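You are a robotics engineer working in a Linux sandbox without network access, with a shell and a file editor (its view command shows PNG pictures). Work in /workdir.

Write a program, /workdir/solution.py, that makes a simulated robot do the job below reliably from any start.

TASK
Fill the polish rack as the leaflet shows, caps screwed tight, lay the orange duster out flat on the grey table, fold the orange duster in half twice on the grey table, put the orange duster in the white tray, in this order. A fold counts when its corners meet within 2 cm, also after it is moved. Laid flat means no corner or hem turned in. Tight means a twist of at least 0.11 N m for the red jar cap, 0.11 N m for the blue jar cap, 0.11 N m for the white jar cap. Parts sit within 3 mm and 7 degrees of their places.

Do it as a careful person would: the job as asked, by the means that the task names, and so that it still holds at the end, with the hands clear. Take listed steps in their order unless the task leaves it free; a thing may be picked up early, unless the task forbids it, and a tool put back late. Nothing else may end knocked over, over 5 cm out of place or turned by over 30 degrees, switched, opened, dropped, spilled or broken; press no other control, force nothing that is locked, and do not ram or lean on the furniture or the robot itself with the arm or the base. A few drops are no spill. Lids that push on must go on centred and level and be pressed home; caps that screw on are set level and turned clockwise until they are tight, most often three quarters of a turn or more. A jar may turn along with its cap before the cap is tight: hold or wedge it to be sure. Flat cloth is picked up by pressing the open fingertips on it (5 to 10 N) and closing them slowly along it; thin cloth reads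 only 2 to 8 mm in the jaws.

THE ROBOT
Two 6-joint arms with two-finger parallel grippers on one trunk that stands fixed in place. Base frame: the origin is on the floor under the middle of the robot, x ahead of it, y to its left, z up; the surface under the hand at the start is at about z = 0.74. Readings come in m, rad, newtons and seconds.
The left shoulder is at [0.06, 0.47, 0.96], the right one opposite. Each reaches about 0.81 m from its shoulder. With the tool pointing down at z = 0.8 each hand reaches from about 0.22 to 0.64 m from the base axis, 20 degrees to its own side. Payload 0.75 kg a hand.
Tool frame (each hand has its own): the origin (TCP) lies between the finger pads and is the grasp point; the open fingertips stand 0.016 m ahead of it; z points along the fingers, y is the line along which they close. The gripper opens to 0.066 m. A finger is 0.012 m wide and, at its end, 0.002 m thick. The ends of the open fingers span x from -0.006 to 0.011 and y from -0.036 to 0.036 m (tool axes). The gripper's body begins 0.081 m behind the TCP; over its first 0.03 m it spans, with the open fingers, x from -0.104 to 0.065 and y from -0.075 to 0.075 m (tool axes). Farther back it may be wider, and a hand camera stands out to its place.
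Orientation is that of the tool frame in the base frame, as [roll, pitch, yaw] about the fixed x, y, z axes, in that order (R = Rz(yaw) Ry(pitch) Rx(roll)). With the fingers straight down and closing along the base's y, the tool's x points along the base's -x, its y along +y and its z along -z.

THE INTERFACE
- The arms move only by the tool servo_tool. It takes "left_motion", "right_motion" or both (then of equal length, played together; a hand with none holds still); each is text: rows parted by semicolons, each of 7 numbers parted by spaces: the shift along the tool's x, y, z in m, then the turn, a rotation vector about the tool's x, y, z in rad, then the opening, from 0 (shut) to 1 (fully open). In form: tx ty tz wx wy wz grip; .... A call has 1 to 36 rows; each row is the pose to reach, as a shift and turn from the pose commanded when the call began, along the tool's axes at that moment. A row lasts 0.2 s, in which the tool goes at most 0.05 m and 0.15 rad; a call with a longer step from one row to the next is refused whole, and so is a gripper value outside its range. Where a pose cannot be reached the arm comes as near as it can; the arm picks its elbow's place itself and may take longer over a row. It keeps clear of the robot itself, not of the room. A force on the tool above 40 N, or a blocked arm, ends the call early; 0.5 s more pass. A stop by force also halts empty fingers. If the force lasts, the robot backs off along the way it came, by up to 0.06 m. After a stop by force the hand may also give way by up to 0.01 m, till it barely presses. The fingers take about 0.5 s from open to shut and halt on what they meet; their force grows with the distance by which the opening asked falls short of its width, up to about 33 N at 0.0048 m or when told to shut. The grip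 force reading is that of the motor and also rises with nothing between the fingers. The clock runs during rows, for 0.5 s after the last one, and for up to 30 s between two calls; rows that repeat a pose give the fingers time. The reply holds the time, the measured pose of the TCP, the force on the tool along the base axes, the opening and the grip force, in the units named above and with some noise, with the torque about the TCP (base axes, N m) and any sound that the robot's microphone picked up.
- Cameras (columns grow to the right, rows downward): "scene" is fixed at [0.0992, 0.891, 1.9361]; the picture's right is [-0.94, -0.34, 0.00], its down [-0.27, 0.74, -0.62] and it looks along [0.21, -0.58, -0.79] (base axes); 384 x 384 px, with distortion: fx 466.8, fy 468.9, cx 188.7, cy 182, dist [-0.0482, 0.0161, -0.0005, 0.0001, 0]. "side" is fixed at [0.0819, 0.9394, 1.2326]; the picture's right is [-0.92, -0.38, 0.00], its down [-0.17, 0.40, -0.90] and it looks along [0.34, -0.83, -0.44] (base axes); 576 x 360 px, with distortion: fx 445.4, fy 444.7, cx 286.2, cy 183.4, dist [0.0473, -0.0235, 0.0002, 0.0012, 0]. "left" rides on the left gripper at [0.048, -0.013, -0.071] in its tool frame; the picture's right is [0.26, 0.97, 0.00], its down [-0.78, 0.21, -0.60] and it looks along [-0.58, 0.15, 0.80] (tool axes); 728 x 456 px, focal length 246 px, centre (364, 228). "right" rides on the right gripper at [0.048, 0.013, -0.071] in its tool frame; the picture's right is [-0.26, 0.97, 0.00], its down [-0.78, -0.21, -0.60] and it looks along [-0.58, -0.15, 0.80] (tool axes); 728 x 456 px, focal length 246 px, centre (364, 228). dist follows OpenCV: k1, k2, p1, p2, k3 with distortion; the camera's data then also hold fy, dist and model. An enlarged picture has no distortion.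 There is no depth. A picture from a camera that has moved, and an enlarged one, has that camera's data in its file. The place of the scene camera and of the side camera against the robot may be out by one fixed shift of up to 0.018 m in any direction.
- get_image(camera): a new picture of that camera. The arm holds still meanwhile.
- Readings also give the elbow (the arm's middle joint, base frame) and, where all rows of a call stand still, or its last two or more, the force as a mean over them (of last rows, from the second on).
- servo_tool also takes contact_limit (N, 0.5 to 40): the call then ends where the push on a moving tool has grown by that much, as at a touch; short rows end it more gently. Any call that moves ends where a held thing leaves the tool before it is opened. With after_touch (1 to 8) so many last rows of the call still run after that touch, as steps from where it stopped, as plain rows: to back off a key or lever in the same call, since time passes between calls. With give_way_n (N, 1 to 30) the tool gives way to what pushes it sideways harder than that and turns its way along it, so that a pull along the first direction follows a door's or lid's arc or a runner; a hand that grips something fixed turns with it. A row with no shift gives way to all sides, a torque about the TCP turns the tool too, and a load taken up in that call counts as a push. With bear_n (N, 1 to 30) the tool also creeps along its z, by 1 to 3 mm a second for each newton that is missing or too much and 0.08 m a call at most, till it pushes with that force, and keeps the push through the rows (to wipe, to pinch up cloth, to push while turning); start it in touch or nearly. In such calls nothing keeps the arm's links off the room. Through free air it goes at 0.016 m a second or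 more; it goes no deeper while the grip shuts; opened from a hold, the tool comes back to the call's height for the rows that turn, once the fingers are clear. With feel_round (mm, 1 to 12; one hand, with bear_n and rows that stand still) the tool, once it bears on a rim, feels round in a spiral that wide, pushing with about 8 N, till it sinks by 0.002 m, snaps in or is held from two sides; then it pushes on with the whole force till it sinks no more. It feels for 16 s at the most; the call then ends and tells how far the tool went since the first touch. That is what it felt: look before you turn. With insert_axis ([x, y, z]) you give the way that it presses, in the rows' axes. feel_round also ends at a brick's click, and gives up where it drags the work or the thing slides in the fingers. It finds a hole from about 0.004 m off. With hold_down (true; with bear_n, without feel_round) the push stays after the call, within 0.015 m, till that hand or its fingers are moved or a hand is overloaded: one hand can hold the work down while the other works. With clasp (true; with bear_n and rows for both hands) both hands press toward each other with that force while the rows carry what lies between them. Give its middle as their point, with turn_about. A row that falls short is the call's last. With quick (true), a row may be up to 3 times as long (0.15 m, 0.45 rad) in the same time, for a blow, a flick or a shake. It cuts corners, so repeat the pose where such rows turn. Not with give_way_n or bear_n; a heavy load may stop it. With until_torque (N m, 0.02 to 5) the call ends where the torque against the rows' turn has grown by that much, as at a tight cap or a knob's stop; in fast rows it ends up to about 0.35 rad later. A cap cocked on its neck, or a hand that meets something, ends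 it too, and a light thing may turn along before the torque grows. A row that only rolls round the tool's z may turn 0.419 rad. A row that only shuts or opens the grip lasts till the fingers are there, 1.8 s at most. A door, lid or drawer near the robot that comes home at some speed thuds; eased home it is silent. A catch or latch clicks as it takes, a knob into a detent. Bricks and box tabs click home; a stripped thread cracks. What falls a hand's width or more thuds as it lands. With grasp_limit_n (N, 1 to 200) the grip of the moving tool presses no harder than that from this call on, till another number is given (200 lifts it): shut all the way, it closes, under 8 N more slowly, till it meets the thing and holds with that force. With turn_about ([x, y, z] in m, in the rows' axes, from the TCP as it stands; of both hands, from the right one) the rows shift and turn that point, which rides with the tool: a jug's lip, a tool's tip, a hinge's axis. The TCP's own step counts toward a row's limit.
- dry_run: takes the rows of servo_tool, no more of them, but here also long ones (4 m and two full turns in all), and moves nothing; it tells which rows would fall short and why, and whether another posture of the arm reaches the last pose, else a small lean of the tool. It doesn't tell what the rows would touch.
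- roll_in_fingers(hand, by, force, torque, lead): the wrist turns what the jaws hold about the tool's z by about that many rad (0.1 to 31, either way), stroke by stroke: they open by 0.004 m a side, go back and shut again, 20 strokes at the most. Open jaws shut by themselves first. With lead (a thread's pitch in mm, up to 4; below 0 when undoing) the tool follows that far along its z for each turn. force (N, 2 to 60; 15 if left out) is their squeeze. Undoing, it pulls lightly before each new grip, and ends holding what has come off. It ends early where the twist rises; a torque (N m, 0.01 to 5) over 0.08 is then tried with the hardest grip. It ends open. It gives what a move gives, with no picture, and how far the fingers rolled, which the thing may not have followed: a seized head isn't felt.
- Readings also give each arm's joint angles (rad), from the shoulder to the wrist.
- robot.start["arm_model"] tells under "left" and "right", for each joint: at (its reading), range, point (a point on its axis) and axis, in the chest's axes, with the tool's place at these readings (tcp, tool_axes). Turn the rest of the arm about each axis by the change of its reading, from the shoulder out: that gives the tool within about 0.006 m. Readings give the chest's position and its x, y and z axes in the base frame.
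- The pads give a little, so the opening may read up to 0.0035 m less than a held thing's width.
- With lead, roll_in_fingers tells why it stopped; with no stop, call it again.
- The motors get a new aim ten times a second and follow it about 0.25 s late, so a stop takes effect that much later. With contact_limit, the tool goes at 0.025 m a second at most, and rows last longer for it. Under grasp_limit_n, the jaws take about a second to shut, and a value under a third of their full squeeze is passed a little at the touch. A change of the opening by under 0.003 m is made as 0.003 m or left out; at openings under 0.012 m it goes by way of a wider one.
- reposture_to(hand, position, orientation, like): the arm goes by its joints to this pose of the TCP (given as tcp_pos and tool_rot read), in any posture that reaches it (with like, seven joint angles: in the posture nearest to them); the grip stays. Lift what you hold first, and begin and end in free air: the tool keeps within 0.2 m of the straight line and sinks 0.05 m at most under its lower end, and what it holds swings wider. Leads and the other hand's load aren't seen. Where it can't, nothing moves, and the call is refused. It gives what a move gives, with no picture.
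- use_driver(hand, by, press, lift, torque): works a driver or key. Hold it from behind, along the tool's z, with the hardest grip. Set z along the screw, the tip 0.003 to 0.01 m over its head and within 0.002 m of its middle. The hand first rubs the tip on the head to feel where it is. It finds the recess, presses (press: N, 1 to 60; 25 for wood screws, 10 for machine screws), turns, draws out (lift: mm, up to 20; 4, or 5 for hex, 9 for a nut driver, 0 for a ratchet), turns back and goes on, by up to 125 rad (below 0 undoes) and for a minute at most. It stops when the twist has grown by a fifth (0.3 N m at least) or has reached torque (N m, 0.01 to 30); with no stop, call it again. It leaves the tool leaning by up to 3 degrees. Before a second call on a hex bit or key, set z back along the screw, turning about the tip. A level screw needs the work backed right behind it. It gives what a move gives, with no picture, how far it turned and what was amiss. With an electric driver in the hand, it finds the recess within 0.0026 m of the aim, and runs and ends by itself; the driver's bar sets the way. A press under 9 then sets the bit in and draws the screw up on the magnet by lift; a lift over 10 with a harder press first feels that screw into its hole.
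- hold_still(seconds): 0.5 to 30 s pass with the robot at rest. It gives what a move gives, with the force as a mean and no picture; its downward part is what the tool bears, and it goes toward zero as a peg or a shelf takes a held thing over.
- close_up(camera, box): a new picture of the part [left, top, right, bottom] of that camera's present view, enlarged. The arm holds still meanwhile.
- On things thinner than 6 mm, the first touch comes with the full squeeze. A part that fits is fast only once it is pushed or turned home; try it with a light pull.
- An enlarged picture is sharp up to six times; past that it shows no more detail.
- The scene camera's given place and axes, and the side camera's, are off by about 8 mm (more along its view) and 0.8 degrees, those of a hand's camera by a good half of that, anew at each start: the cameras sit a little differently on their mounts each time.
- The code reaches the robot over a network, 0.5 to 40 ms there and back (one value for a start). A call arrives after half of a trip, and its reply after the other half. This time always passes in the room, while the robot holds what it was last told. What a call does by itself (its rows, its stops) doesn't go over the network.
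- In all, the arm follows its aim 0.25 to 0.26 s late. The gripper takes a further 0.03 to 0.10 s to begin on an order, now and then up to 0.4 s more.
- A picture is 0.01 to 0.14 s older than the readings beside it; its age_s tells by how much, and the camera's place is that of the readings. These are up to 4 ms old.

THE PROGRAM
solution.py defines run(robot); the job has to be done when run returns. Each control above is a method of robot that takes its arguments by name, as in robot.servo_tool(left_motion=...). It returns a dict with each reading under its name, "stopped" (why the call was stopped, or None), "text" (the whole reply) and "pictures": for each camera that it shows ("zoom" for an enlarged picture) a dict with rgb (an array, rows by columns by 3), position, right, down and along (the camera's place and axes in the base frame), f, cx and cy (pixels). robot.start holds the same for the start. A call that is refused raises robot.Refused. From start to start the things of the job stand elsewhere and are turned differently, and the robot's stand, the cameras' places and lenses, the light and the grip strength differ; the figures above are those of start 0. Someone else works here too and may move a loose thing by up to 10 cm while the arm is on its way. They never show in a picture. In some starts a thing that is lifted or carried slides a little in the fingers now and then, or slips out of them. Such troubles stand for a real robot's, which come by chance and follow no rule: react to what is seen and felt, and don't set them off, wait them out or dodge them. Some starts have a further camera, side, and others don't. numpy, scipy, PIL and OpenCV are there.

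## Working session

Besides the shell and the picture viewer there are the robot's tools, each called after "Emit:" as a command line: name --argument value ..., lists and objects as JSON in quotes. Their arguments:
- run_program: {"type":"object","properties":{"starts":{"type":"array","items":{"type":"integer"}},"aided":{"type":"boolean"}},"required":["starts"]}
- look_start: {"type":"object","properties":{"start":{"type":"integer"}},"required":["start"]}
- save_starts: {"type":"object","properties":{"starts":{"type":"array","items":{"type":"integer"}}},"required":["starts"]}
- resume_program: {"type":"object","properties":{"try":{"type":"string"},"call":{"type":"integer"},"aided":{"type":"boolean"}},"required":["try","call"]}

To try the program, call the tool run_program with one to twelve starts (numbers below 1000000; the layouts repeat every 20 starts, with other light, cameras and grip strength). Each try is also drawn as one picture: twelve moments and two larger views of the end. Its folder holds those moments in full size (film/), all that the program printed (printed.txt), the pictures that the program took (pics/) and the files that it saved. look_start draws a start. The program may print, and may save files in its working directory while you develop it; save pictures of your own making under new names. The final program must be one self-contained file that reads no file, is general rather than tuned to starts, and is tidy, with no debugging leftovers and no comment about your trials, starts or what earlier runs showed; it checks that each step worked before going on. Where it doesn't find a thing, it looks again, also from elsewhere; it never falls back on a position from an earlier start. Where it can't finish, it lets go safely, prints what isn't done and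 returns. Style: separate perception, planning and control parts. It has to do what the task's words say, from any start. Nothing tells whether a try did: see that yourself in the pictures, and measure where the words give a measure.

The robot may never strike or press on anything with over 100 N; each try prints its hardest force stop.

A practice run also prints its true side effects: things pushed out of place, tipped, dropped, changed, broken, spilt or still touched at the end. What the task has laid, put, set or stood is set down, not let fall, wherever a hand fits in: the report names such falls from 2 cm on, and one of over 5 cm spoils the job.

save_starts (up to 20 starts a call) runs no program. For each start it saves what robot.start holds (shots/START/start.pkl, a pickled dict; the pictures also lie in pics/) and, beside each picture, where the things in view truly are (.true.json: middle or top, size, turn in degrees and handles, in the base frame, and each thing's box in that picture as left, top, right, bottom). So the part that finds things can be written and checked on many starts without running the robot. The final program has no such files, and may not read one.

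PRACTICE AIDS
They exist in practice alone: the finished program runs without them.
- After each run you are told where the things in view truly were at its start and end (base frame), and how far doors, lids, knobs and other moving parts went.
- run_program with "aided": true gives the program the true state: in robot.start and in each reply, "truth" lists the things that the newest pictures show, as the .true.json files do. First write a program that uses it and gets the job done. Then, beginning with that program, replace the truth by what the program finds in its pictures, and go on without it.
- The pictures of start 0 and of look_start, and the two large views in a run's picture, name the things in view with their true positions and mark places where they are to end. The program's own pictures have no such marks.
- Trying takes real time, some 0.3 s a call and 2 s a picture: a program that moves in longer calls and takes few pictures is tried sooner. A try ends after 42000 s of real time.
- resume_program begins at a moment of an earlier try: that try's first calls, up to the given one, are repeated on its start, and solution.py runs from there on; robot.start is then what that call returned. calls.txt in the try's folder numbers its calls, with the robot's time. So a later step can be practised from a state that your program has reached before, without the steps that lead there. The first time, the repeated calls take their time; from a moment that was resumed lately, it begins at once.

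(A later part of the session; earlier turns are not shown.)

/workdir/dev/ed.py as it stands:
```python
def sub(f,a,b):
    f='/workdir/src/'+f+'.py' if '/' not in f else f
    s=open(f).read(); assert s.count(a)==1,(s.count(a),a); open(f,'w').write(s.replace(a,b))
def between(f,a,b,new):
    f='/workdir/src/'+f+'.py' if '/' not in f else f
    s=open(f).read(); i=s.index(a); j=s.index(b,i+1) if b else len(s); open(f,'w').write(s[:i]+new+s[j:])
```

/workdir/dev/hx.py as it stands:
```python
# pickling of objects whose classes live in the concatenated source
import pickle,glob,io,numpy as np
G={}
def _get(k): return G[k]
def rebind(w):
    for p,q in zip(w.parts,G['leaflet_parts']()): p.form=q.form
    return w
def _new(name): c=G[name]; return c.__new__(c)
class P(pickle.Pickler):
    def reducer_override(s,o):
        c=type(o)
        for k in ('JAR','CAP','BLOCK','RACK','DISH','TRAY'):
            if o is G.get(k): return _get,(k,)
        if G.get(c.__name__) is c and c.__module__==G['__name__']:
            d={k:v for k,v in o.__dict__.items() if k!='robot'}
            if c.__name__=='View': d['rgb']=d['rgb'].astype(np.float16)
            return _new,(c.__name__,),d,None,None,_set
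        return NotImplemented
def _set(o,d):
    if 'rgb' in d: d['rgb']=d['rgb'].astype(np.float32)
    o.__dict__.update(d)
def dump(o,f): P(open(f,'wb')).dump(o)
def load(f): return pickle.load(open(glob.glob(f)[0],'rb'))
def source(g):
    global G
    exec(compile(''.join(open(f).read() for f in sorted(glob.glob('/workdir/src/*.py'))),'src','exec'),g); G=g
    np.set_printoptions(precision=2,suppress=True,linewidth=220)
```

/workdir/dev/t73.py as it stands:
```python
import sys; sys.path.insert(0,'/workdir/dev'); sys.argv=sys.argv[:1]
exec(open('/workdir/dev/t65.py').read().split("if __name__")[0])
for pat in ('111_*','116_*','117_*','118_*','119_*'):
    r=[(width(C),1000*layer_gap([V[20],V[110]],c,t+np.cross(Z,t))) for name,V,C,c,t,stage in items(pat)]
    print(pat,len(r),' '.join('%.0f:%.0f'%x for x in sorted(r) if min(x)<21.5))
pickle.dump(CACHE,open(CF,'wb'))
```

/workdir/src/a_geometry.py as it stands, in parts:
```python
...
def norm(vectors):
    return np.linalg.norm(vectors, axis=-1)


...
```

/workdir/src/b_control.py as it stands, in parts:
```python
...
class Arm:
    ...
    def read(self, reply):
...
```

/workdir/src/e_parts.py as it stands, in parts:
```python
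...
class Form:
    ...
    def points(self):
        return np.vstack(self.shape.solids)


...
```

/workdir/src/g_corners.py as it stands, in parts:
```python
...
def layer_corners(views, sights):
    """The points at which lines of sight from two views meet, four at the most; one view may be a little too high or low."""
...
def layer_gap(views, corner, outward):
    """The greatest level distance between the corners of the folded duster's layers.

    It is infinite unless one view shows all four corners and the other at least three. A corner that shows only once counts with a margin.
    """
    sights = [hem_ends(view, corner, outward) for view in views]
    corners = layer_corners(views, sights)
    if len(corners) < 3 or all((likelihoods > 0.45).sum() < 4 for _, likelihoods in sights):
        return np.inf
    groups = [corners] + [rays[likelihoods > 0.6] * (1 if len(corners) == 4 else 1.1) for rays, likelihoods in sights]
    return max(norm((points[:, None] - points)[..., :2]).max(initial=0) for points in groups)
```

```bash
cd /workdir && cat src/a_geometry.py src/b_control.py
```

```text
"""Fill the polish rack, then spread, fold and put away the duster.

The file has five parts: geometry, control, perception, planning and the job itself.
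Lengths are in metres and angles in radians. Poses are 4 x 4 matrices in the base frame.
"""
import contextlib
import copy
import functools
import itertools
from dataclasses import dataclass

import cv2
import numpy as np
from scipy.interpolate import interp1d
from scipy.optimize import least_squares, linear_sum_assignment
from scipy.spatial.transform import Rotation

# ======================================================================================
# Geometry
# ======================================================================================

X, Y, Z = np.eye(3)
TABLE = 0.74
MAT = TABLE + 0.006
FINGERTIP = 0.016
FULL_OPENING = 0.066


class Setback(Exception):
    """A step did not work out."""


def rot(vector):
    return cv2.Rodrigues(np.asarray(vector, float))[0]


def rotvec(matrix):
    return Rotation.from_matrix(matrix).as_rotvec()


def pose(rotation=np.eye(3), position=(0, 0, 0)):
    """The pose with this rotation and position, or a stack of poses for a stack of rotations."""
    frame = np.zeros(np.shape(rotation)[:-2] + (4, 4))
    frame[..., :3, :3], frame[..., :3, 3], frame[..., 3, 3] = rotation, position, 1
    return frame


def nudge(twist):
    """The pose given by three shifts and a rotation vector."""
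    return pose(rot(twist[3:6]), twist[:3])


def inv(frame):
    return pose(frame[:3, :3].T, -frame[:3, :3].T @ frame[:3, 3])


def apply(frame, points):
    return np.asarray(points, float) @ frame[:3, :3].T + frame[:3, 3]


def shifted(frame, shift):
    return pose(frame[..., :3, :3], frame[..., :3, 3] + shift)


def norm(vectors):
    return np.linalg.norm(vectors, axis=-1)


def unit(vectors):
    return vectors / np.maximum(norm(vectors), 1e-12)[..., None]


def wrap(angle, period=2 * np.pi):
    return (angle + period / 2) % period - period / 2


def angle_between(a, b):
    return np.arccos(np.clip(unit(a) @ unit(b), -1, 1))


def turning(a, b):
    """The least rotation that takes the direction a to the direction b."""
    return rot(unit(np.cross(a, b)) * angle_between(a, b))


def bearing(vector):
    return np.arctan2(vector[1], vector[0])


def heading(angle):
    return np.array([np.cos(angle), np.sin(angle), 0.0])


def square_to(frame, direction):
    """The level way along one of a frame's sides that is nearest to a direction."""
    return heading(bearing(direction) + wrap(bearing(frame[:3, 0]) - bearing(direction), np.pi / 2))


def at_height(point, z):
    return np.array([point[0], point[1], z])


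def downward(yaw=0.0, lean=0.0, toward=None):
    """Fingers down and turned by yaw, then leaned so that they point to the bearing `toward`."""
    toward = yaw if toward is None else toward
    return rot(lean * heading(toward - np.pi / 2)) @ rot(yaw * Z) @ np.diag([-1.0, 1.0, -1.0])


def rectangle(x, y, length, width, z):
    return np.array([[x + a * length / 2, y + b * width / 2, z] for a, b in ((-1, -1), (1, -1), (1, 1), (-1, 1))])


def ring(radius, z):
    return np.array([radius * heading(angle) + z * Z for angle in np.linspace(0, 2 * np.pi, 40, endpoint=False)])


def rounded_box(length, width, height, radius):
    """Points on a box with rounded edges that stands on the origin."""
    octant = unit(np.array(list(itertools.product(range(3), repeat=3))[1:], float))
    corner = np.array([length, width, height]) / 2 - radius + radius * octant
    return np.vstack([corner * signs for signs in itertools.product((-1, 1), repeat=3)]) + height / 2 * Z


def along_outline(corners, spacing):
    """Evenly spread points on a closed polygon, and the polygon's direction at each."""
    sides = np.roll(corners, -1, axis=0) - corners
    ends = np.cumsum(norm(sides))
    count = max(4, round(ends[-1] / spacing))
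    way = (np.arange(count) + 0.5) * ends[-1] / count
    side = np.searchsorted(ends, way)
    directions = unit(sides[side])
    return corners[side] + sides[side] - directions * (ends[side] - way)[:, None], directions


# ======================================================================================
# Control
# ======================================================================================

JOINTS = [0, 1, 3, 4, 5, 6]
FRICTION = np.array([2.0, 15.0, 6.5, 1.5, 3.0, 2.0]) / 1000
JOINT_RATE = 1.2
ROW_SECONDS = 0.2
MOST_ROWS = 27


class Arm:
    """One arm's kinematics, its calibration and its latest readings."""

    def __init__(self, side, start):
        model = start["arm_model"][side]
        points = np.array(model["point"])[JOINTS] + start["chest position"]
        self.side = side
        self.sense = np.sign(model["axis"][0][2])
        self.shoulder = points[1]
        self.upper = norm(points[2] - points[1])
        self.fore = norm(points[4] - points[2])
        self.hand = norm(np.add(model["tcp"], start["chest position"]) - points[4])
        self.crook = angle_between(points[2] - points[1], Z) * np.sign(points[2][0] - points[1][0]) - model["at"][1]
        self.low, self.high = np.array(model["range"])[JOINTS].T + [[0.04], [-0.04]]
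        self.low[2], self.low[4] = self.crook + 0.3, 0.15
        self.errors = np.zeros(15)
        self.lag, self.friction, self.reversals = np.zeros(6), FRICTION, np.zeros(6)
        self.read(start)
        self.grip = min(1.0, self.opening / FULL_OPENING)
        self.mount = inv(self.reported) @ camera_pose(start["pictures"][side])

    def read(self, reply):
        turn = Rotation.from_euler("xyz", reply[self.side + "_tool_rot"]).as_matrix()
        self.reported = pose(turn, reply[self.side + "_tcp_pos"])
        self.joints = self.inverse(self.reported)
        if reply[self.side + "_joint angles"][JOINTS[4]] < 0:
            self.joints = wrap(self.joints * [1, 1, 1, 1, -1, 1] + [0, 0, 0, np.pi, 0, np.pi])
        self.opening = reply[self.side + "_opening"]
        self.force = np.array(reply[self.side + "_ft_force"])
        self.twist = reply[self.side + "_moment"][2]

    def forward(self, q):
        waist = rot(self.sense * q[0] * Z)
        elbow = self.shoulder + waist @ rot((q[1] + self.crook) * Y) @ Z * self.upper
        forearm = waist @ rot((q[1] + q[2]) * Y)
        tool = forearm @ rot(self.sense * q[3] * Z) @ rot(q[4] * Y) @ rot(self.sense * q[5] * Z)
        return pose(tool, elbow + forearm[:, 2] * self.fore + tool[:, 2] * self.hand)

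    def inverse(self, frame):
        wrist = frame[..., :3, 3] - self.hand * frame[..., :3, 2] - self.shoulder
        cosine = (norm(wrist) ** 2 - self.upper ** 2 - self.fore ** 2) / (2 * self.upper * self.fore)
        waist, bend = bearing(wrist.T), np.arccos(np.clip(cosine, -1, 1))
        rise = angle_between(wrist, Z) - np.arctan2(self.fore * np.sin(bend), self.upper + self.fore * np.cos(bend))
        rest = Rotation.from_euler("yz", np.transpose([rise + bend, waist])).inv().as_matrix() @ frame[..., :3, :3]
        return np.transpose([self.sense * waist, rise - self.crook, bend + self.crook,
                             self.sense * bearing(rest[..., 2].T), angle_between(rest[..., 2], Z),
                             self.sense * np.arctan2(rest[..., 2, 1], -rest[..., 2, 0])])

    def true_tool(self, joints, errors):
        """The errors are six joint offsets, a shift of the whole arm and a twist of the camera's mount."""
        return shifted(self.forward(joints + errors[:6]), errors[6:9])

    def true_mount(self, errors):
        return nudge(errors[9:]) @ self.mount

    @property
    def tool(self):
        return self.true_tool(self.joints, self.errors)

    def solve(self, frame):
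        """The joint readings at which the tool truly has this pose."""
        return self.inverse(shifted(frame, -self.errors[6:9])) - self.errors[:6]

    def reaches(self, frame, margin=0.05, swing=1.7):
        """Whether the joints stay this far within their limits, and the forearm rolls by less than `swing`."""
        joints = self.solve(frame)
        return np.all((joints > self.low + margin) & (joints < self.high - margin), axis=-1) & (np.abs(joints[..., 3]) < swing)

    def bearing_to(self, point):
        return bearing(np.asarray(point)[:2] - self.shoulder[:2])

    def route(self, frames, count):
        """Joint readings for `count` even steps through the frames, along straight lines where the wrist allows it."""
        frames, ends, route = [self.tool, *frames], [self.joints, *map(self.solve, frames)], []
        for progress in np.linspace(0, len(frames) - 1, count + 1)[1:]:
            k = min(int(progress), len(frames) - 2)
            a, b, share = frames[k], frames[k + 1], progress - k
            joints = ends[k] + share * (ends[k + 1] - ends[k])
            if min(ends[k][4], ends[k + 1][4]) > 0.45 and abs(ends[k + 1][3] - ends[k][3]) < 1.0:
                turn = rot(rotvec(turning(a[:3, 2], b[:3, 2])) * share) @ a[:3, :3]
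                joints[:5] = self.solve(pose(turn, a[:3, 3] + share * (b[:3, 3] - a[:3, 3])))[:5]
            route.append(np.clip(joints, np.minimum(self.low, self.joints), self.high))
        return np.array(route)

    def durations(self, route, speed, turn_rate):
        """The seconds that each step of a route takes."""
        joints = np.vstack([self.joints, route])
        tools = np.array([self.forward(row) for row in joints])
        shifts, turns = np.diff(tools[:, :3, 3], axis=0), rotvec(tools[:-1, :3, :3].swapaxes(1, 2) @ tools[1:, :3, :3])
        return np.max([norm(shifts) / speed, norm(turns) / turn_rate, np.abs(np.diff(joints, axis=0)).max(axis=1) / JOINT_RATE], axis=0)

    def rows_for_one_call(self, route):
        """How much of a route fits in one call, whose rows must neither turn too far nor need too much halving."""
        turns = [self.forward(joints)[:3, :3] for joints in [self.joints, *route[:MOST_ROWS]]]
        whole, steps = (norm([rotvec(a.T @ b) for a, b in pairs]) for pairs in (itertools.product(turns[:1], turns[1:]), zip(turns, turns[1:])))
        rows = np.cumsum(2 ** np.ceil(np.log2(np.maximum(steps / 0.135, 1))))
        return max(1, int(np.sum((np.maximum.accumulate(whole) < 2.0) & (rows <= MOST_ROWS))))

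    def lead(self, route):
        """How far each command has to run ahead of the route to overcome the joints' friction."""
        resting = np.abs(route - self.joints).max(axis=0) < 0.0003
        lag, leads = np.where(resting, np.clip(self.lag, -self.friction / 2, self.friction / 2), self.lag), []
        for step in np.diff(np.vstack([self.joints, route]), axis=0):
            lag = np.clip(lag + step * self.friction / 0.0008, -self.friction, self.friction)
            leads.append(lag)
        return np.array(leads)

    def note_arrival(self, start, former_lag, goal, lead):
        """Corrects the lag after a free move, and learns the friction from short moves in which a joint turned back."""
        short = np.abs(goal - start).max() < 0.12
        if short:
            turned_back = former_lag * lead < -0.3 * self.friction ** 2
            self.reversals = self.reversals + turned_back
            gain = turned_back * np.maximum(0.15, 1 / (1.5 + self.reversals))
            overshoot = (self.joints - goal) * np.sign(lead)
            self.friction = np.clip(self.friction - gain * overshoot, 0.001, 2 * FRICTION + 0.003)
        expected = np.clip(np.where(np.abs(self.joints - start) > 0.003, np.sign(lead), self.lag), -self.friction, self.friction)
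        self.lag = expected + 0.25 * short * (self.lag - expected)

    def aimed(self, point, target, way):
        """The pose that has a point of the tool at the target, after a shift along the way and a swing across it.

        The swing is left to the wrist, which has less friction than the shoulder and the elbow.
        """
        joints = self.solve(shifted(self.tool, (target - apply(self.tool, point)) @ way * way))
        bend = joints[2] - self.joints[2]
        if abs(bend) < 0.014:
            joints += bend * np.array([0, 0.5, -1, 0, 0.5, 0])
        return self.swung(self.true_tool(joints, self.errors), point, target)

    def swung(self, frame, point, target):
        """A pose turned about the wrist so that a point of the tool lies in line with the target."""
        here, wrist = apply(frame, [point, -self.hand * Z])
        swing = turning(here - wrist, target - wrist)
        return pose(swing, wrist - swing @ wrist) @ frame


class Body:
    """Both arms: turns poses into the robot's calls and keeps the readings up to date."""

    def __init__(self, robot):
        self.robot = robot
        self.left, self.right = self.arms = [Arm(side, robot.start) for side in ("left", "right")]

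    def call(self, control, **arguments):
        try:
            reply = getattr(self.robot, control)(**arguments)
        except self.robot.Refused as refusal:
            raise Setback(f"{control} was refused: {refusal}") from refusal
        if "left_tcp_pos" in reply:
            for arm in self.arms:
                arm.read(reply)
        return reply

    def servo(self, rows, **options):
        """Plays rows of seven numbers, given for each arm; steps that are too long are halved."""
        tables = np.array([[[0, 0, 0, 0, 0, 0, arm.grip], *table] for arm, table in rows.items()])
        while True:
            steps = np.diff(tables, axis=1)
            long = np.flatnonzero(np.any((norm(steps[..., :3]) > 0.049) | (norm(steps[..., 3:6]) > 0.147), axis=0))
            if not len(long):
                break
            tables = np.insert(tables, long + 1, tables[:, long] + steps[:, long] / 2, axis=1)
        motions = {arm.side + "_motion": "; ".join(" ".join(f"{value:.5f}" for value in row) for row in table[1:])
                   for arm, table in zip(rows, tables)}
        aims = [arm.inverse(arm.forward(arm.joints + arm.lag) @ nudge(table[-1])) for arm, table in zip(rows, tables)]
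        reply = self.call("servo_tool", **motions, **options)
        for arm, table, aim in zip(rows, tables, aims):
            arm.grip = table[-1, 6]
            arm.lag = np.zeros(6) if reply["stopped"] or arm.joints[4] < 0.1 else wrap(aim - arm.joints)
        return reply

    def play(self, routes, grip=None, rest=0, pressing=False, **options):
        """Follows joint routes; returns why the robot stopped early, if it did."""
        while len(next(iter(routes.values()))):
            count = min(arm.rows_for_one_call(route) for arm, route in routes.items())
            rows, moves = {}, {}
            for arm, route in routes.items():
                leads = arm.lead(route[:count])
                origin = inv(arm.forward(arm.joints + arm.lag))
                steps = [origin @ arm.forward(joints) for joints in route[:count] + leads]
                steps += steps[-1:] * (rest if count == len(route) else 0)
                rows[arm] = [[*step[:3, 3], *rotvec(step[:3, :3]), arm.grip if grip is None else grip] for step in steps]
                moves[arm] = arm.joints, arm.lag, route[count - 1], leads[-1]
            stopped = self.servo(rows, **options)["stopped"]
            if stopped:
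                return stopped
            for arm in [] if pressing else routes:
                arm.note_arrival(*moves[arm])
            routes = {arm: route[count:] for arm, route in routes.items()}
        return None

    def trace(self, routes, speed=0.19, turn_rate=0.6, **options):
        """Follows joint routes of uneven steps at an even pace, all arms in step."""
        times = np.r_[0, np.cumsum(np.max([arm.durations(route, speed, turn_rate) for arm, route in routes.items()], axis=0) + 0.01)]
        moments = np.linspace(0, times[-1], int(times[-1] / ROW_SECONDS) + 2)[1:]
        return self.play({arm: interp1d(times, [arm.joints, *route], axis=0)(moments) for arm, route in routes.items()}, **options)

    def follow(self, paths, speed=0.19, turn_rate=0.6, **options):
        """Takes each arm through its list of poses, all arms in step."""
        count = 1
        for arm, frames in paths.items():
            if not all(arm.reaches(frame, -0.02, np.pi) for frame in frames):
                raise Setback(f"the {arm.side} hand cannot reach {np.round(frames[-1][:3, 3], 3)}")
            seconds = 6 * arm.durations(arm.route(frames, 6 * len(frames)), speed, turn_rate).max()
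            count = max(count, int(np.ceil(seconds / ROW_SECONDS)))
        return self.play({arm: arm.route(frames, count * len(frames)) for arm, frames in paths.items()}, **options)

    def move(self, goals, **options):
        return self.follow({arm: [frame] for arm, frame in goals.items()}, **options)

    def line_up(self, arm, point, target, way, within=0.0008):
        """Brings a point of the tool onto the line that runs along the way through the target."""
        for _ in range(4):
            miss = target - apply(arm.tool, point)
            across = miss - miss @ way * way
            if norm(across) < within:
                return
            self.move({arm: arm.aimed(point, target - miss + across, way)}, rest=1)

    def creep(self, arm, point, target, way, gaps):
        """Takes a point of the tool along the way to a target, pausing at the gaps; returns how far it fell short."""
        for gap in gaps:
            if (target - apply(arm.tool, point)) @ way > gap + 0.001:
                self.move({arm: arm.aimed(point, target - gap * way, way)}, speed=0.03, rest=1)
            if (target - apply(arm.tool, point)) @ way > gap + 0.007:
                break
        return (target - apply(arm.tool, point)) @ way

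    def stir_down(self, arm, point, target):
        """Lowers a point of the tool to a target in small circles, so that it does not stick on a chamfer."""
        start, goal = arm.joints, arm.solve(arm.aimed(point, target, -Z))
        route = []
        for k, share in enumerate(np.linspace(0, 1, MOST_ROWS - 1)[1:]):
            frame = arm.true_tool(start + share * (goal - start), arm.errors)
            offset = 0.0018 * heading(0.4 * np.pi * k) * (share < 1)
            route.append(arm.solve(arm.swung(frame, point, apply(frame, point) + offset)))
        self.play({arm: np.array(route)}, rest=1, pressing=True)
        return (apply(arm.tool, point) - target)[2]

    def warm_up(self, arm):
        """Moves to and fro a little, from which the arm learns its joints' friction."""
        for shift in [[0.006, 0.008, 0.012], [-0.006, -0.008, -0.012]] * 3:
            self.move({arm: shifted(arm.tool, shift)}, speed=0.03, rest=1)

    def feel_in(self, arm):
        """Presses straight down and feels round until the held thing sinks into the hole under it."""
        axis = [float(value) for value in -arm.reported[2, :3]]
        self.servo({arm: [[0, 0, 0, 0, 0, 0, arm.grip]] * 3}, bear_n=6, feel_round=3, insert_axis=axis)
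        arm.lag = np.zeros(6)

    def roll(self, arm, angle, lead=0.0, pace=0.14, **options):
        """Rolls the tool clockwise, advancing by `lead` for each radian; returns whether the robot stopped it."""
        angles = np.linspace(0, angle, int(abs(angle) / pace) + 2)[1:]
        return bool(self.servo({arm: [[0, 0, lead * turn, 0, 0, turn, arm.grip] for turn in angles]}, **options)["stopped"])

    def set_grip(self, arms, opening, rows=2, **options):
        """Moves only the fingers, to an opening in metres."""
        grip = float(np.clip(opening / FULL_OPENING, 0, 1))
        return self.servo({arm: [[0, 0, 0, 0, 0, 0, grip]] * rows for arm in arms}, **options)

    def look(self, arm, points=None, margin=0.02):
        """A picture from the hand's camera, enlarged round the points if any are given."""
        if points is None:
            picture = self.call("get_image", camera=arm.side)["pictures"][arm.side]
        else:
            box = zoom_box(arm.tool @ arm.true_mount(arm.errors), points, margin)
            picture = self.call("close_up", camera=arm.side, box=box)["pictures"]["zoom"]
        return View(picture, arm)
```

```bash
cd /workdir && python dev/t65.py '11[789]_*' True
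```

```text
shove 3 1 32:-16.5(119.608:0578)
shove 4 3 31:-10.8(117.608:0555) 31:-10.5(118.608:0555) 31:-10.6(119.608:0555)
4
```

View /workdir/view/m.png

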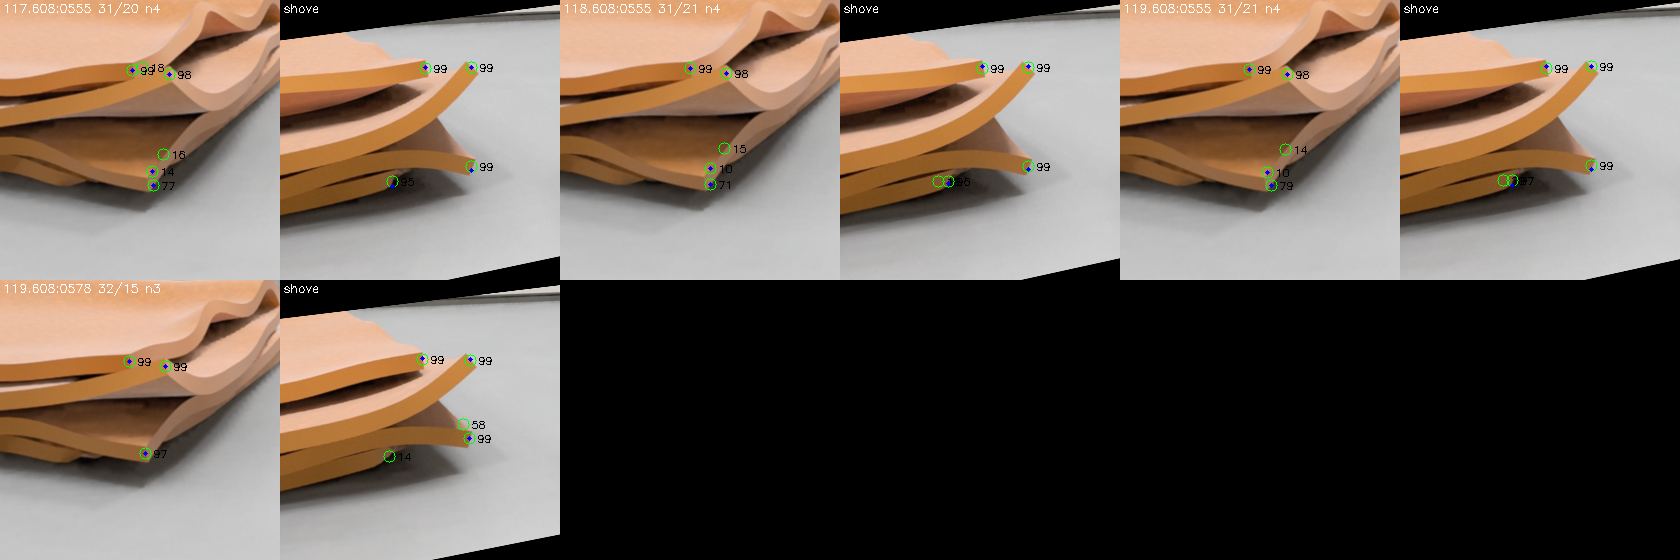

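```bash
cd /workdir && python - <<'E'
exec(open('dev/ed.py').read())
between('g_corners','    corners = layer_corners(views, sights)',None,'''    corners, clear = layer_corners(views, sights), [rays[likelihoods > 0.6] for rays, likelihoods in sights]
    if len(corners) < 3 or max(map(len, [corners, *clear])) < 4:
        return np.inf
    groups = [corners] + [rays * (1 if len(corners) == 4 else 1.1) for rays in clear]
    return max(norm((points[:, None] - points)[..., :2]).max(initial=0) for points in groups)


''')
sub('g_corners','It is infinite unless one view shows all four corners and the other at least three. A corner that shows only once counts with a margin.','It is infinite unless all four corners show, three of them in both views. What only one view shows counts with a margin.')
E
python dev/t73.py; sync
```

```text
111_* 51 13:13 16:16 16:16 16:17 16:16 17:17 17:18 17:17 17:18 17:17 17:17 17:18 18:18 18:20 18:19 19:18 19:inf 19:19 19:20 20:inf 20:19 20:inf 20:inf 21:20 21:21 21:inf 21:22 21:inf 22:21 22:21 22:21
116_* 0 
117_* 1 31:20
118_* 1 31:21
119_* 2 31:21
```

```bash
cd /workdir && cat src/h_plan.py src/i_grips.py src/j_job.py
```

```text
# ======================================================================================
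# Planning
# ======================================================================================

SIGHT_LINE = unit(np.array([-0.23, 0.0, 1.0]))


def parking(arm):
    """Where a hand waits, high up and to its own side."""
    place = arm.shoulder + [0.22, -0.06 * arm.sense, 0.1]
    return pose(downward(arm.bearing_to(place)), place)


def looking_at(arm, target, turn, distance):
    """The tool pose of this orientation whose camera has the target in clear view past the fingers."""
    eye = arm.true_mount(arm.errors)[:3, 3]
    return pose(turn, target - turn @ (eye + SIGHT_LINE * distance))


def sight_test(arm):
    """A function that tells which points the camera would see from a tool pose, past the open fingers."""
    mount = arm.true_mount(arm.errors)
    clear = cv2.erode(clear_of_fingers(mount, FULL_OPENING), np.ones((21, 21)))

    def in_sight(frame, points):
        columns, rows = np.clip(pinhole(frame @ mount, points), 0, PICTURE - 1).astype(int).T
        return clear[rows, columns] > 0

    return in_sight


def vantage(arm, points, side=None):
    """A pose from which the camera sees the points, from near by and steeply above, or from the given side."""
    centre, in_sight, options = np.mean(points, axis=0), sight_test(arm), []
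    home = arm.bearing_to(centre)
    for lean, swing, roll, distance in itertools.product(np.arange(-0.3, 0.8, 0.12), (-0.8, 0, 0.8),
                                                         np.linspace(-1.6, 1.6, 9), (0.17, 0.22, 0.28, 0.35, 0.42)):
        frame = looking_at(arm, centre, downward(home + roll, lean, home + swing), distance)
        if frame[2, 3] > TABLE + 0.11 and frame[0, 3] > 0.2 and arm.reaches(frame):
            rays = unit(apply(frame, arm.mount[:3, 3]) - points)
            steepness = rays[:, 2] if side is None else np.maximum(rays @ unit(Z + 0.6 * side), 0)
            options.append((np.mean(in_sight(frame, points) * steepness ** 1.5) - 0.4 * distance - 0.02 * abs(roll), frame))
    if not options:
        raise Setback(f"the {arm.side} hand cannot get a view of {np.round(centre, 2)}")
    return max(options, key=lambda option: option[0])[1]


def calibration_poses(arm, pattern, frame, count):
    """Poses that see the pattern and differ as much as possible in every joint."""
    centre, in_sight, options = frame[:3, 3], sight_test(arm), []
    marks = apply(frame, pattern.shape.edges(Z)[0][::12])
    steepest = 0.45 if norm(centre - arm.shoulder) < 0.7 else 0.8
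    low, high = ([0.22, -0.55], [centre[0], 0.15]) if pattern is RACK else ([centre[0] - 0.08, -0.1], [centre[0] + 0.15, 0.15])
    draws = np.random.default_rng(0).uniform([*low, 0.14, -1.7, 0, -np.pi], [*high, 0.42, 1.7, steepest, np.pi], (12000, 6))
    for x, y, height, roll, lean, toward in draws:
        place = np.array([x, centre[1] + y, TABLE + height])
        tool = pose(downward(arm.bearing_to(place) + roll, lean, toward), place)
        if angle_between(place - centre, Z) < 1.0 and in_sight(tool, marks).mean() > 0.85 and arm.reaches(tool, 0.1):
            joints = arm.solve(tool)
            if abs(joints[3]) < 0.9 and 0.4 < joints[4] < 1.9:
                options.append((tool, joints * [2, 1.5, 1, 1.5, 1, 1], norm(place - centre) + 0.08))
    if len(options) < count:
        raise Setback(f"the {arm.side} hand cannot get the {pattern.name} into view")
    nearest = min(distance for _, _, distance in options)
    postures = np.array([posture for _, posture, _ in options])
    merit = np.array([(nearest / distance) ** 0.7 for _, _, distance in options])
    chosen = [int(np.argmin(norm(postures - postures.mean(axis=0))))]
    while len(chosen) < count:
        chosen.append(int(np.argmax(merit * norm(postures[:, None] - postures[chosen]).min(axis=1))))
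    tour = chosen[:1]
    while len(tour) < count:
        tour.append(min(set(chosen) - set(tour), key=lambda k: norm(postures[k] - postures[tour[-1]])))
    return [options[k][0] for k in tour]


PAD = np.array([0.002, 0.0, FINGERTIP])
PALM = np.array(list(itertools.product(np.linspace(-0.104, 0.065, 9), np.linspace(-0.075, 0.075, 7), [-0.081])))


def hand_points(opening):
    """Points all over the fingers and the underside of the gripper's body."""
    depths = np.r_[FINGERTIP, np.arange(0.012, -0.06, -0.006)]
    halves, thicknesses = (np.interp(-depths, -FINGER[:, 0], FINGER[:, k]) for k in (1, 2))
    fingers = [[PAD[0] + x * half, side * (opening / 2 + y * thick), z] for z, half, thick in zip(depths, halves, thicknesses)
               for x in (-1, 0, 1) for y in (0, 0.5, 1) for side in (-1, 1)]
    return np.vstack([fingers, PALM])


def clearance(points, boxes):
    """The least distance from the points to any of the (frame, size) boxes, which stand on their frames."""
    gaps = [norm(np.maximum(np.abs(apply(inv(frame), points) - size[2] / 2 * Z) - np.divide(size, 2), 0)).min(axis=-1, initial=1.0)
            for frame, size in boxes]
    return np.min(gaps, axis=0, initial=1.0)


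@dataclass
class Grip:
    """A way to hold a part: the tool's pose in the part's frame, the width held and the jaws' opening beforehand."""
    tool: np.ndarray
    width: float
    opening: float


def grips_on(form):
    """The ways to take a part by its sides, each with a cost."""
    quarters = max(4, form.turns)
    for k, lean, play in itertools.product(range(quarters), (0, -0.2, 0.2, -0.4, 0.4), (0.012, 0.007)):
        turn = downward(2 * np.pi * k / quarters, lean)
        width = form.size[1 - k % 2]
        pinched = (form.shoulder - form.bite / 2) * Z
        pad = FINGERTIP * Z if form is CAP else PAD
        tool = pose(turn, pinched - turn @ (pad - (form.bite / 2 - 0.004 * abs(lean)) * Z))
        yield abs(lean) + 30 * (0.012 - play) + 2 * (width > 0.04), Grip(tool, width, width + play)


def squared_in_jaws(held, grip):
    """A part's pose in the tool's frame once the flat jaws have centred it and turned it square."""
    middle = apply(grip.tool, PAD - 0.008 * Z)
    turn = turning(held[:3, :3] @ grip.tool[:3, 1], Y) @ held[:3, :3]
    return pose(turn, apply(held, middle) * [1, 0, 1] - turn @ middle)


def nearest_reachable(arm, frame):
    """The pose itself, or else the same with the fingers leaned outward as little as will do."""
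    for lean in np.arange(0, 1.0, 0.04):
        turn = rot(lean * heading(arm.bearing_to(frame[:3, 3]) - np.pi / 2)) @ frame[:3, :3]
        leaned = pose(turn, apply(frame, PAD) - turn @ PAD)
        if arm.reaches(leaned, 0.01):
            return leaned
    raise Setback(f"the {arm.side} hand cannot reach {np.round(frame[:3, 3], 2)}")


def posture_cost(arm, frame):
    """Grows toward the end of the arm's reach and of the wrist's roll; endless where the pose is out of reach."""
    if not (arm.reaches(frame, 0.03) and arm.reaches(shifted(frame, 0.05 * Z), -0.02)):
        return np.inf
    joints = arm.solve(frame)
    return 0.08 * joints[5] ** 2 + 2 * max(0, arm.low[2] + 0.35 - joints[2])


def crowding(tool, opening, boxes):
    """Grows as the hand comes near any of the boxes; endless where it would touch."""
    gap = clearance(apply(tool, hand_points(opening)), boxes)
    return np.inf if gap < 0.0015 else 80 * max(0, 0.007 - gap)


def choose_turn(arm, form, seat, grip, roll, boxes):
    """The cost and pose of the best among the turns in which a held part fits its seat.

    Jaws that close across the rack are preferred, since a jar that catches on a rim then cannot swivel in them.
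    """
    options = []
    for k in range(form.turns):
        turned = seat @ pose(rot(2 * np.pi * k / form.turns * Z))
        tool = turned @ grip.tool
        along = abs(tool[:3, 1] @ seat[:3, 1]) if form is JAR else 0.0
        options.append((posture_cost(arm, tool) + 0.1 * abs(arm.solve(tool)[5] - roll) + 0.7 * along, turned))
    options.sort(key=lambda option: option[0])
    return min(((cost + 0.5 * crowding(turned @ grip.tool, grip.width + 0.006, boxes), turned) for cost, turned in options[:4]),
               key=lambda option: option[0])


def choose_grip(arm, part, seat, boxes):
    """The best grip for taking a part and setting it into its seat."""
    best = (np.inf, None)
    for cost, grip in sorted(grips_on(part.form), key=lambda option: option[0]):
        taking = part.frame @ grip.tool
        cost += posture_cost(arm, taking) + 6 * abs(taking[2, 1]) * (part.form is CAP)
        if cost < best[0]:
            cost += crowding(taking, grip.opening, boxes)
        if cost < best[0]:
            cost += choose_turn(arm, part.form, seat, grip, arm.solve(taking)[5], boxes)[0]
            best = min(best, (cost, grip), key=lambda option: option[0])
    if best[1] is None:
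        raise Setback(f"there is no way to take the {part.name}")
    return best[1]


def lowest_crossing(arm, goal, load, boxes):
    """The lowest level way over to a goal on which the hand and its load (points in the tool's frame) keep clear."""
    here, ways = arm.tool, []
    points = np.vstack([load, hand_points(arm.opening)])
    across = np.cross(Z, goal[:3, 3] - here[:3, 3])
    for swerve in (0, -0.25, 0.25, -0.5, 0.5):
        middle = shifted(arm.true_tool(arm.route([goal], 2)[0], arm.errors), swerve * across)
        tools = [arm.true_tool(joints, arm.errors) for joints in arm.route([middle, goal], 16)]
        swept = np.vstack([apply(pose(tool[:3, :3], tool[:3, 3] * [1, 1, 0]), points) for tool in [here, *tools]])
        for z in np.arange(max(here[2, 3], goal[2, 3]), TABLE + 0.2, 0.005):
            if clearance(swept[swept[:, 2] + z < TABLE + 0.09] + z * Z, boxes) > 0.011:
                break
        way = [pose(frame[:3, :3], at_height(frame[:3, 3], z)) for frame in (here, middle, goal)]
        if all(arm.reaches(frame, -0.02) for frame in way):
            ways.append((z + 0.02 * abs(swerve), way))
    if not ways:
        raise Setback("there is no clear way to the rack")
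    return min(ways, key=lambda option: option[0])[1]


# ======================================================================================
# The job
# ======================================================================================

class Bench:
    """Knows where the rack, the dish and the tray stand, and calibrates the arms on them."""

    def __init__(self, body):
        self.body = body
        self.rack = self.dish = self.tray = None

    def view_of(self, arm, points, side=None):
        """A picture of the points from one hand, with the other one out of the way."""
        goals = {arm: vantage(arm, points, side)}
        for other in set(self.body.arms) - {arm}:
            if min(norm(other.tool[:3, 3] - place) for place in (goals[arm][:3, 3], np.mean(points, axis=0))) < 0.38:
                goals[other] = parking(other)
        self.body.move(goals, grip=1, rest=1)
        return self.body.look(arm)

    def clear_hands(self):
        """Lifts the hands and parks them, open."""
        for arm in self.body.arms:
            with contextlib.suppress(Setback):
                lift = max(0, TABLE + 0.15 - arm.tool[2, 3])
                self.body.move({arm: nearest_reachable(arm, shifted(arm.tool, lift * Z))}, speed=0.1, grip=1)
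                self.body.move({arm: parking(arm)})

    def search_rack(self, arm):
        for y, lean in ((0.35, 0.45), (0.35, 0.2), (0.15, 0.45), (0.55, 0.45), (0.35, 0.7), (-0.05, 0.6)):
            self.body.move({arm: pose(downward(0, lean), [0.36, y, TABLE + 0.28])}, grip=1, rest=2)
            guess = RACK.guesses(self.body.look(arm), [0.5, y, MAT], 0.28)[0]
            rack = RACK.spot(self.body.look(arm, apply(guess, RACK_OUTLINE), 0.04), guess)
            if rack is not None:
                self.rack = rack_pose(*rack[:2, 3], bearing(rack[:3, 0]))
                return
        raise Setback("the rack was not found")

    def locate(self, pattern, place, reach=0.19):
        """Finds the dish or the tray within reach of a place, and measures it from over its middle."""
        for side, shift in itertools.product((None, Y), ([0, 0, 0], [0, 0.1, 0], [0, -0.1, 0], [-0.1, 0, 0])):
            centre = at_height(place, TABLE) + shift
            frame = find_tray(self.view_of(self.body.right, centre + pattern.box(0.05), side), pattern, centre, 0.2)
            if frame is not None and norm((frame[:3, 3] - place)[:2]) < reach:
                frame = find_tray(self.view_of(self.body.right, apply(frame, pattern.box(0.015)), side), pattern, frame[:3, 3], 0.11)
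                if frame is not None:
                    return frame
        raise Setback(f"the {pattern.name} was not found")

    def sight(self, arm, pattern, frames, free, sightings):
        """Views a pattern from many postures; tells whether one set of the arm's errors explains nearly all views."""
        misfit, earlier = [], len(sightings)
        for tool in calibration_poses(arm, pattern, frames[pattern], 10 if pattern is RACK else 7):
            if arm.reaches(tool, 0):
                self.body.move({arm: tool}, rest=3)
                view = self.body.look(arm, apply(frames[pattern], pattern.marks), 0.025 if len(sightings) > 2 else 0.06)
                frame = pattern.spot(view, frames[pattern])
                if frame is not None:
                    sightings.append((view, pattern, view.project(apply(frame, pattern.marks))))
                    misfit = calibrate(arm, sightings, frames, free)
        return len(sightings) - earlier >= (7 if pattern is RACK else 4) and np.sort(misfit)[-2] < 1.5

    def prepare_left(self):
        left, right = self.body.arms
        self.body.move({right: parking(right)})
        for _ in range(3):
            self.search_rack(left)
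            frames = {RACK: self.rack}
            if self.sight(left, RACK, frames, RACK, []):
                self.rack = frames[RACK]
                return
        raise Setback("the left arm could not be calibrated")

    def prepare_right(self):
        """The rack ties the right arm to the left one, and the dish gives it its height over the table."""
        left, right = self.body.arms
        for _ in range(3):
            self.body.move({left: parking(left)})
            frames, sightings = {RACK: self.rack}, []
            if self.sight(right, RACK, frames, None, sightings):
                frames[DISH] = self.locate(DISH, right.shoulder + [0.35, 0.17, 0], 0.35)
                if self.sight(right, DISH, frames, DISH, sightings):
                    self.dish = frames[DISH]
                    self.body.move({right: parking(right)})
                    return
            self.body.move({right: parking(right)})
            self.search_rack(left)
        raise Setback("the right arm could not be calibrated")
```

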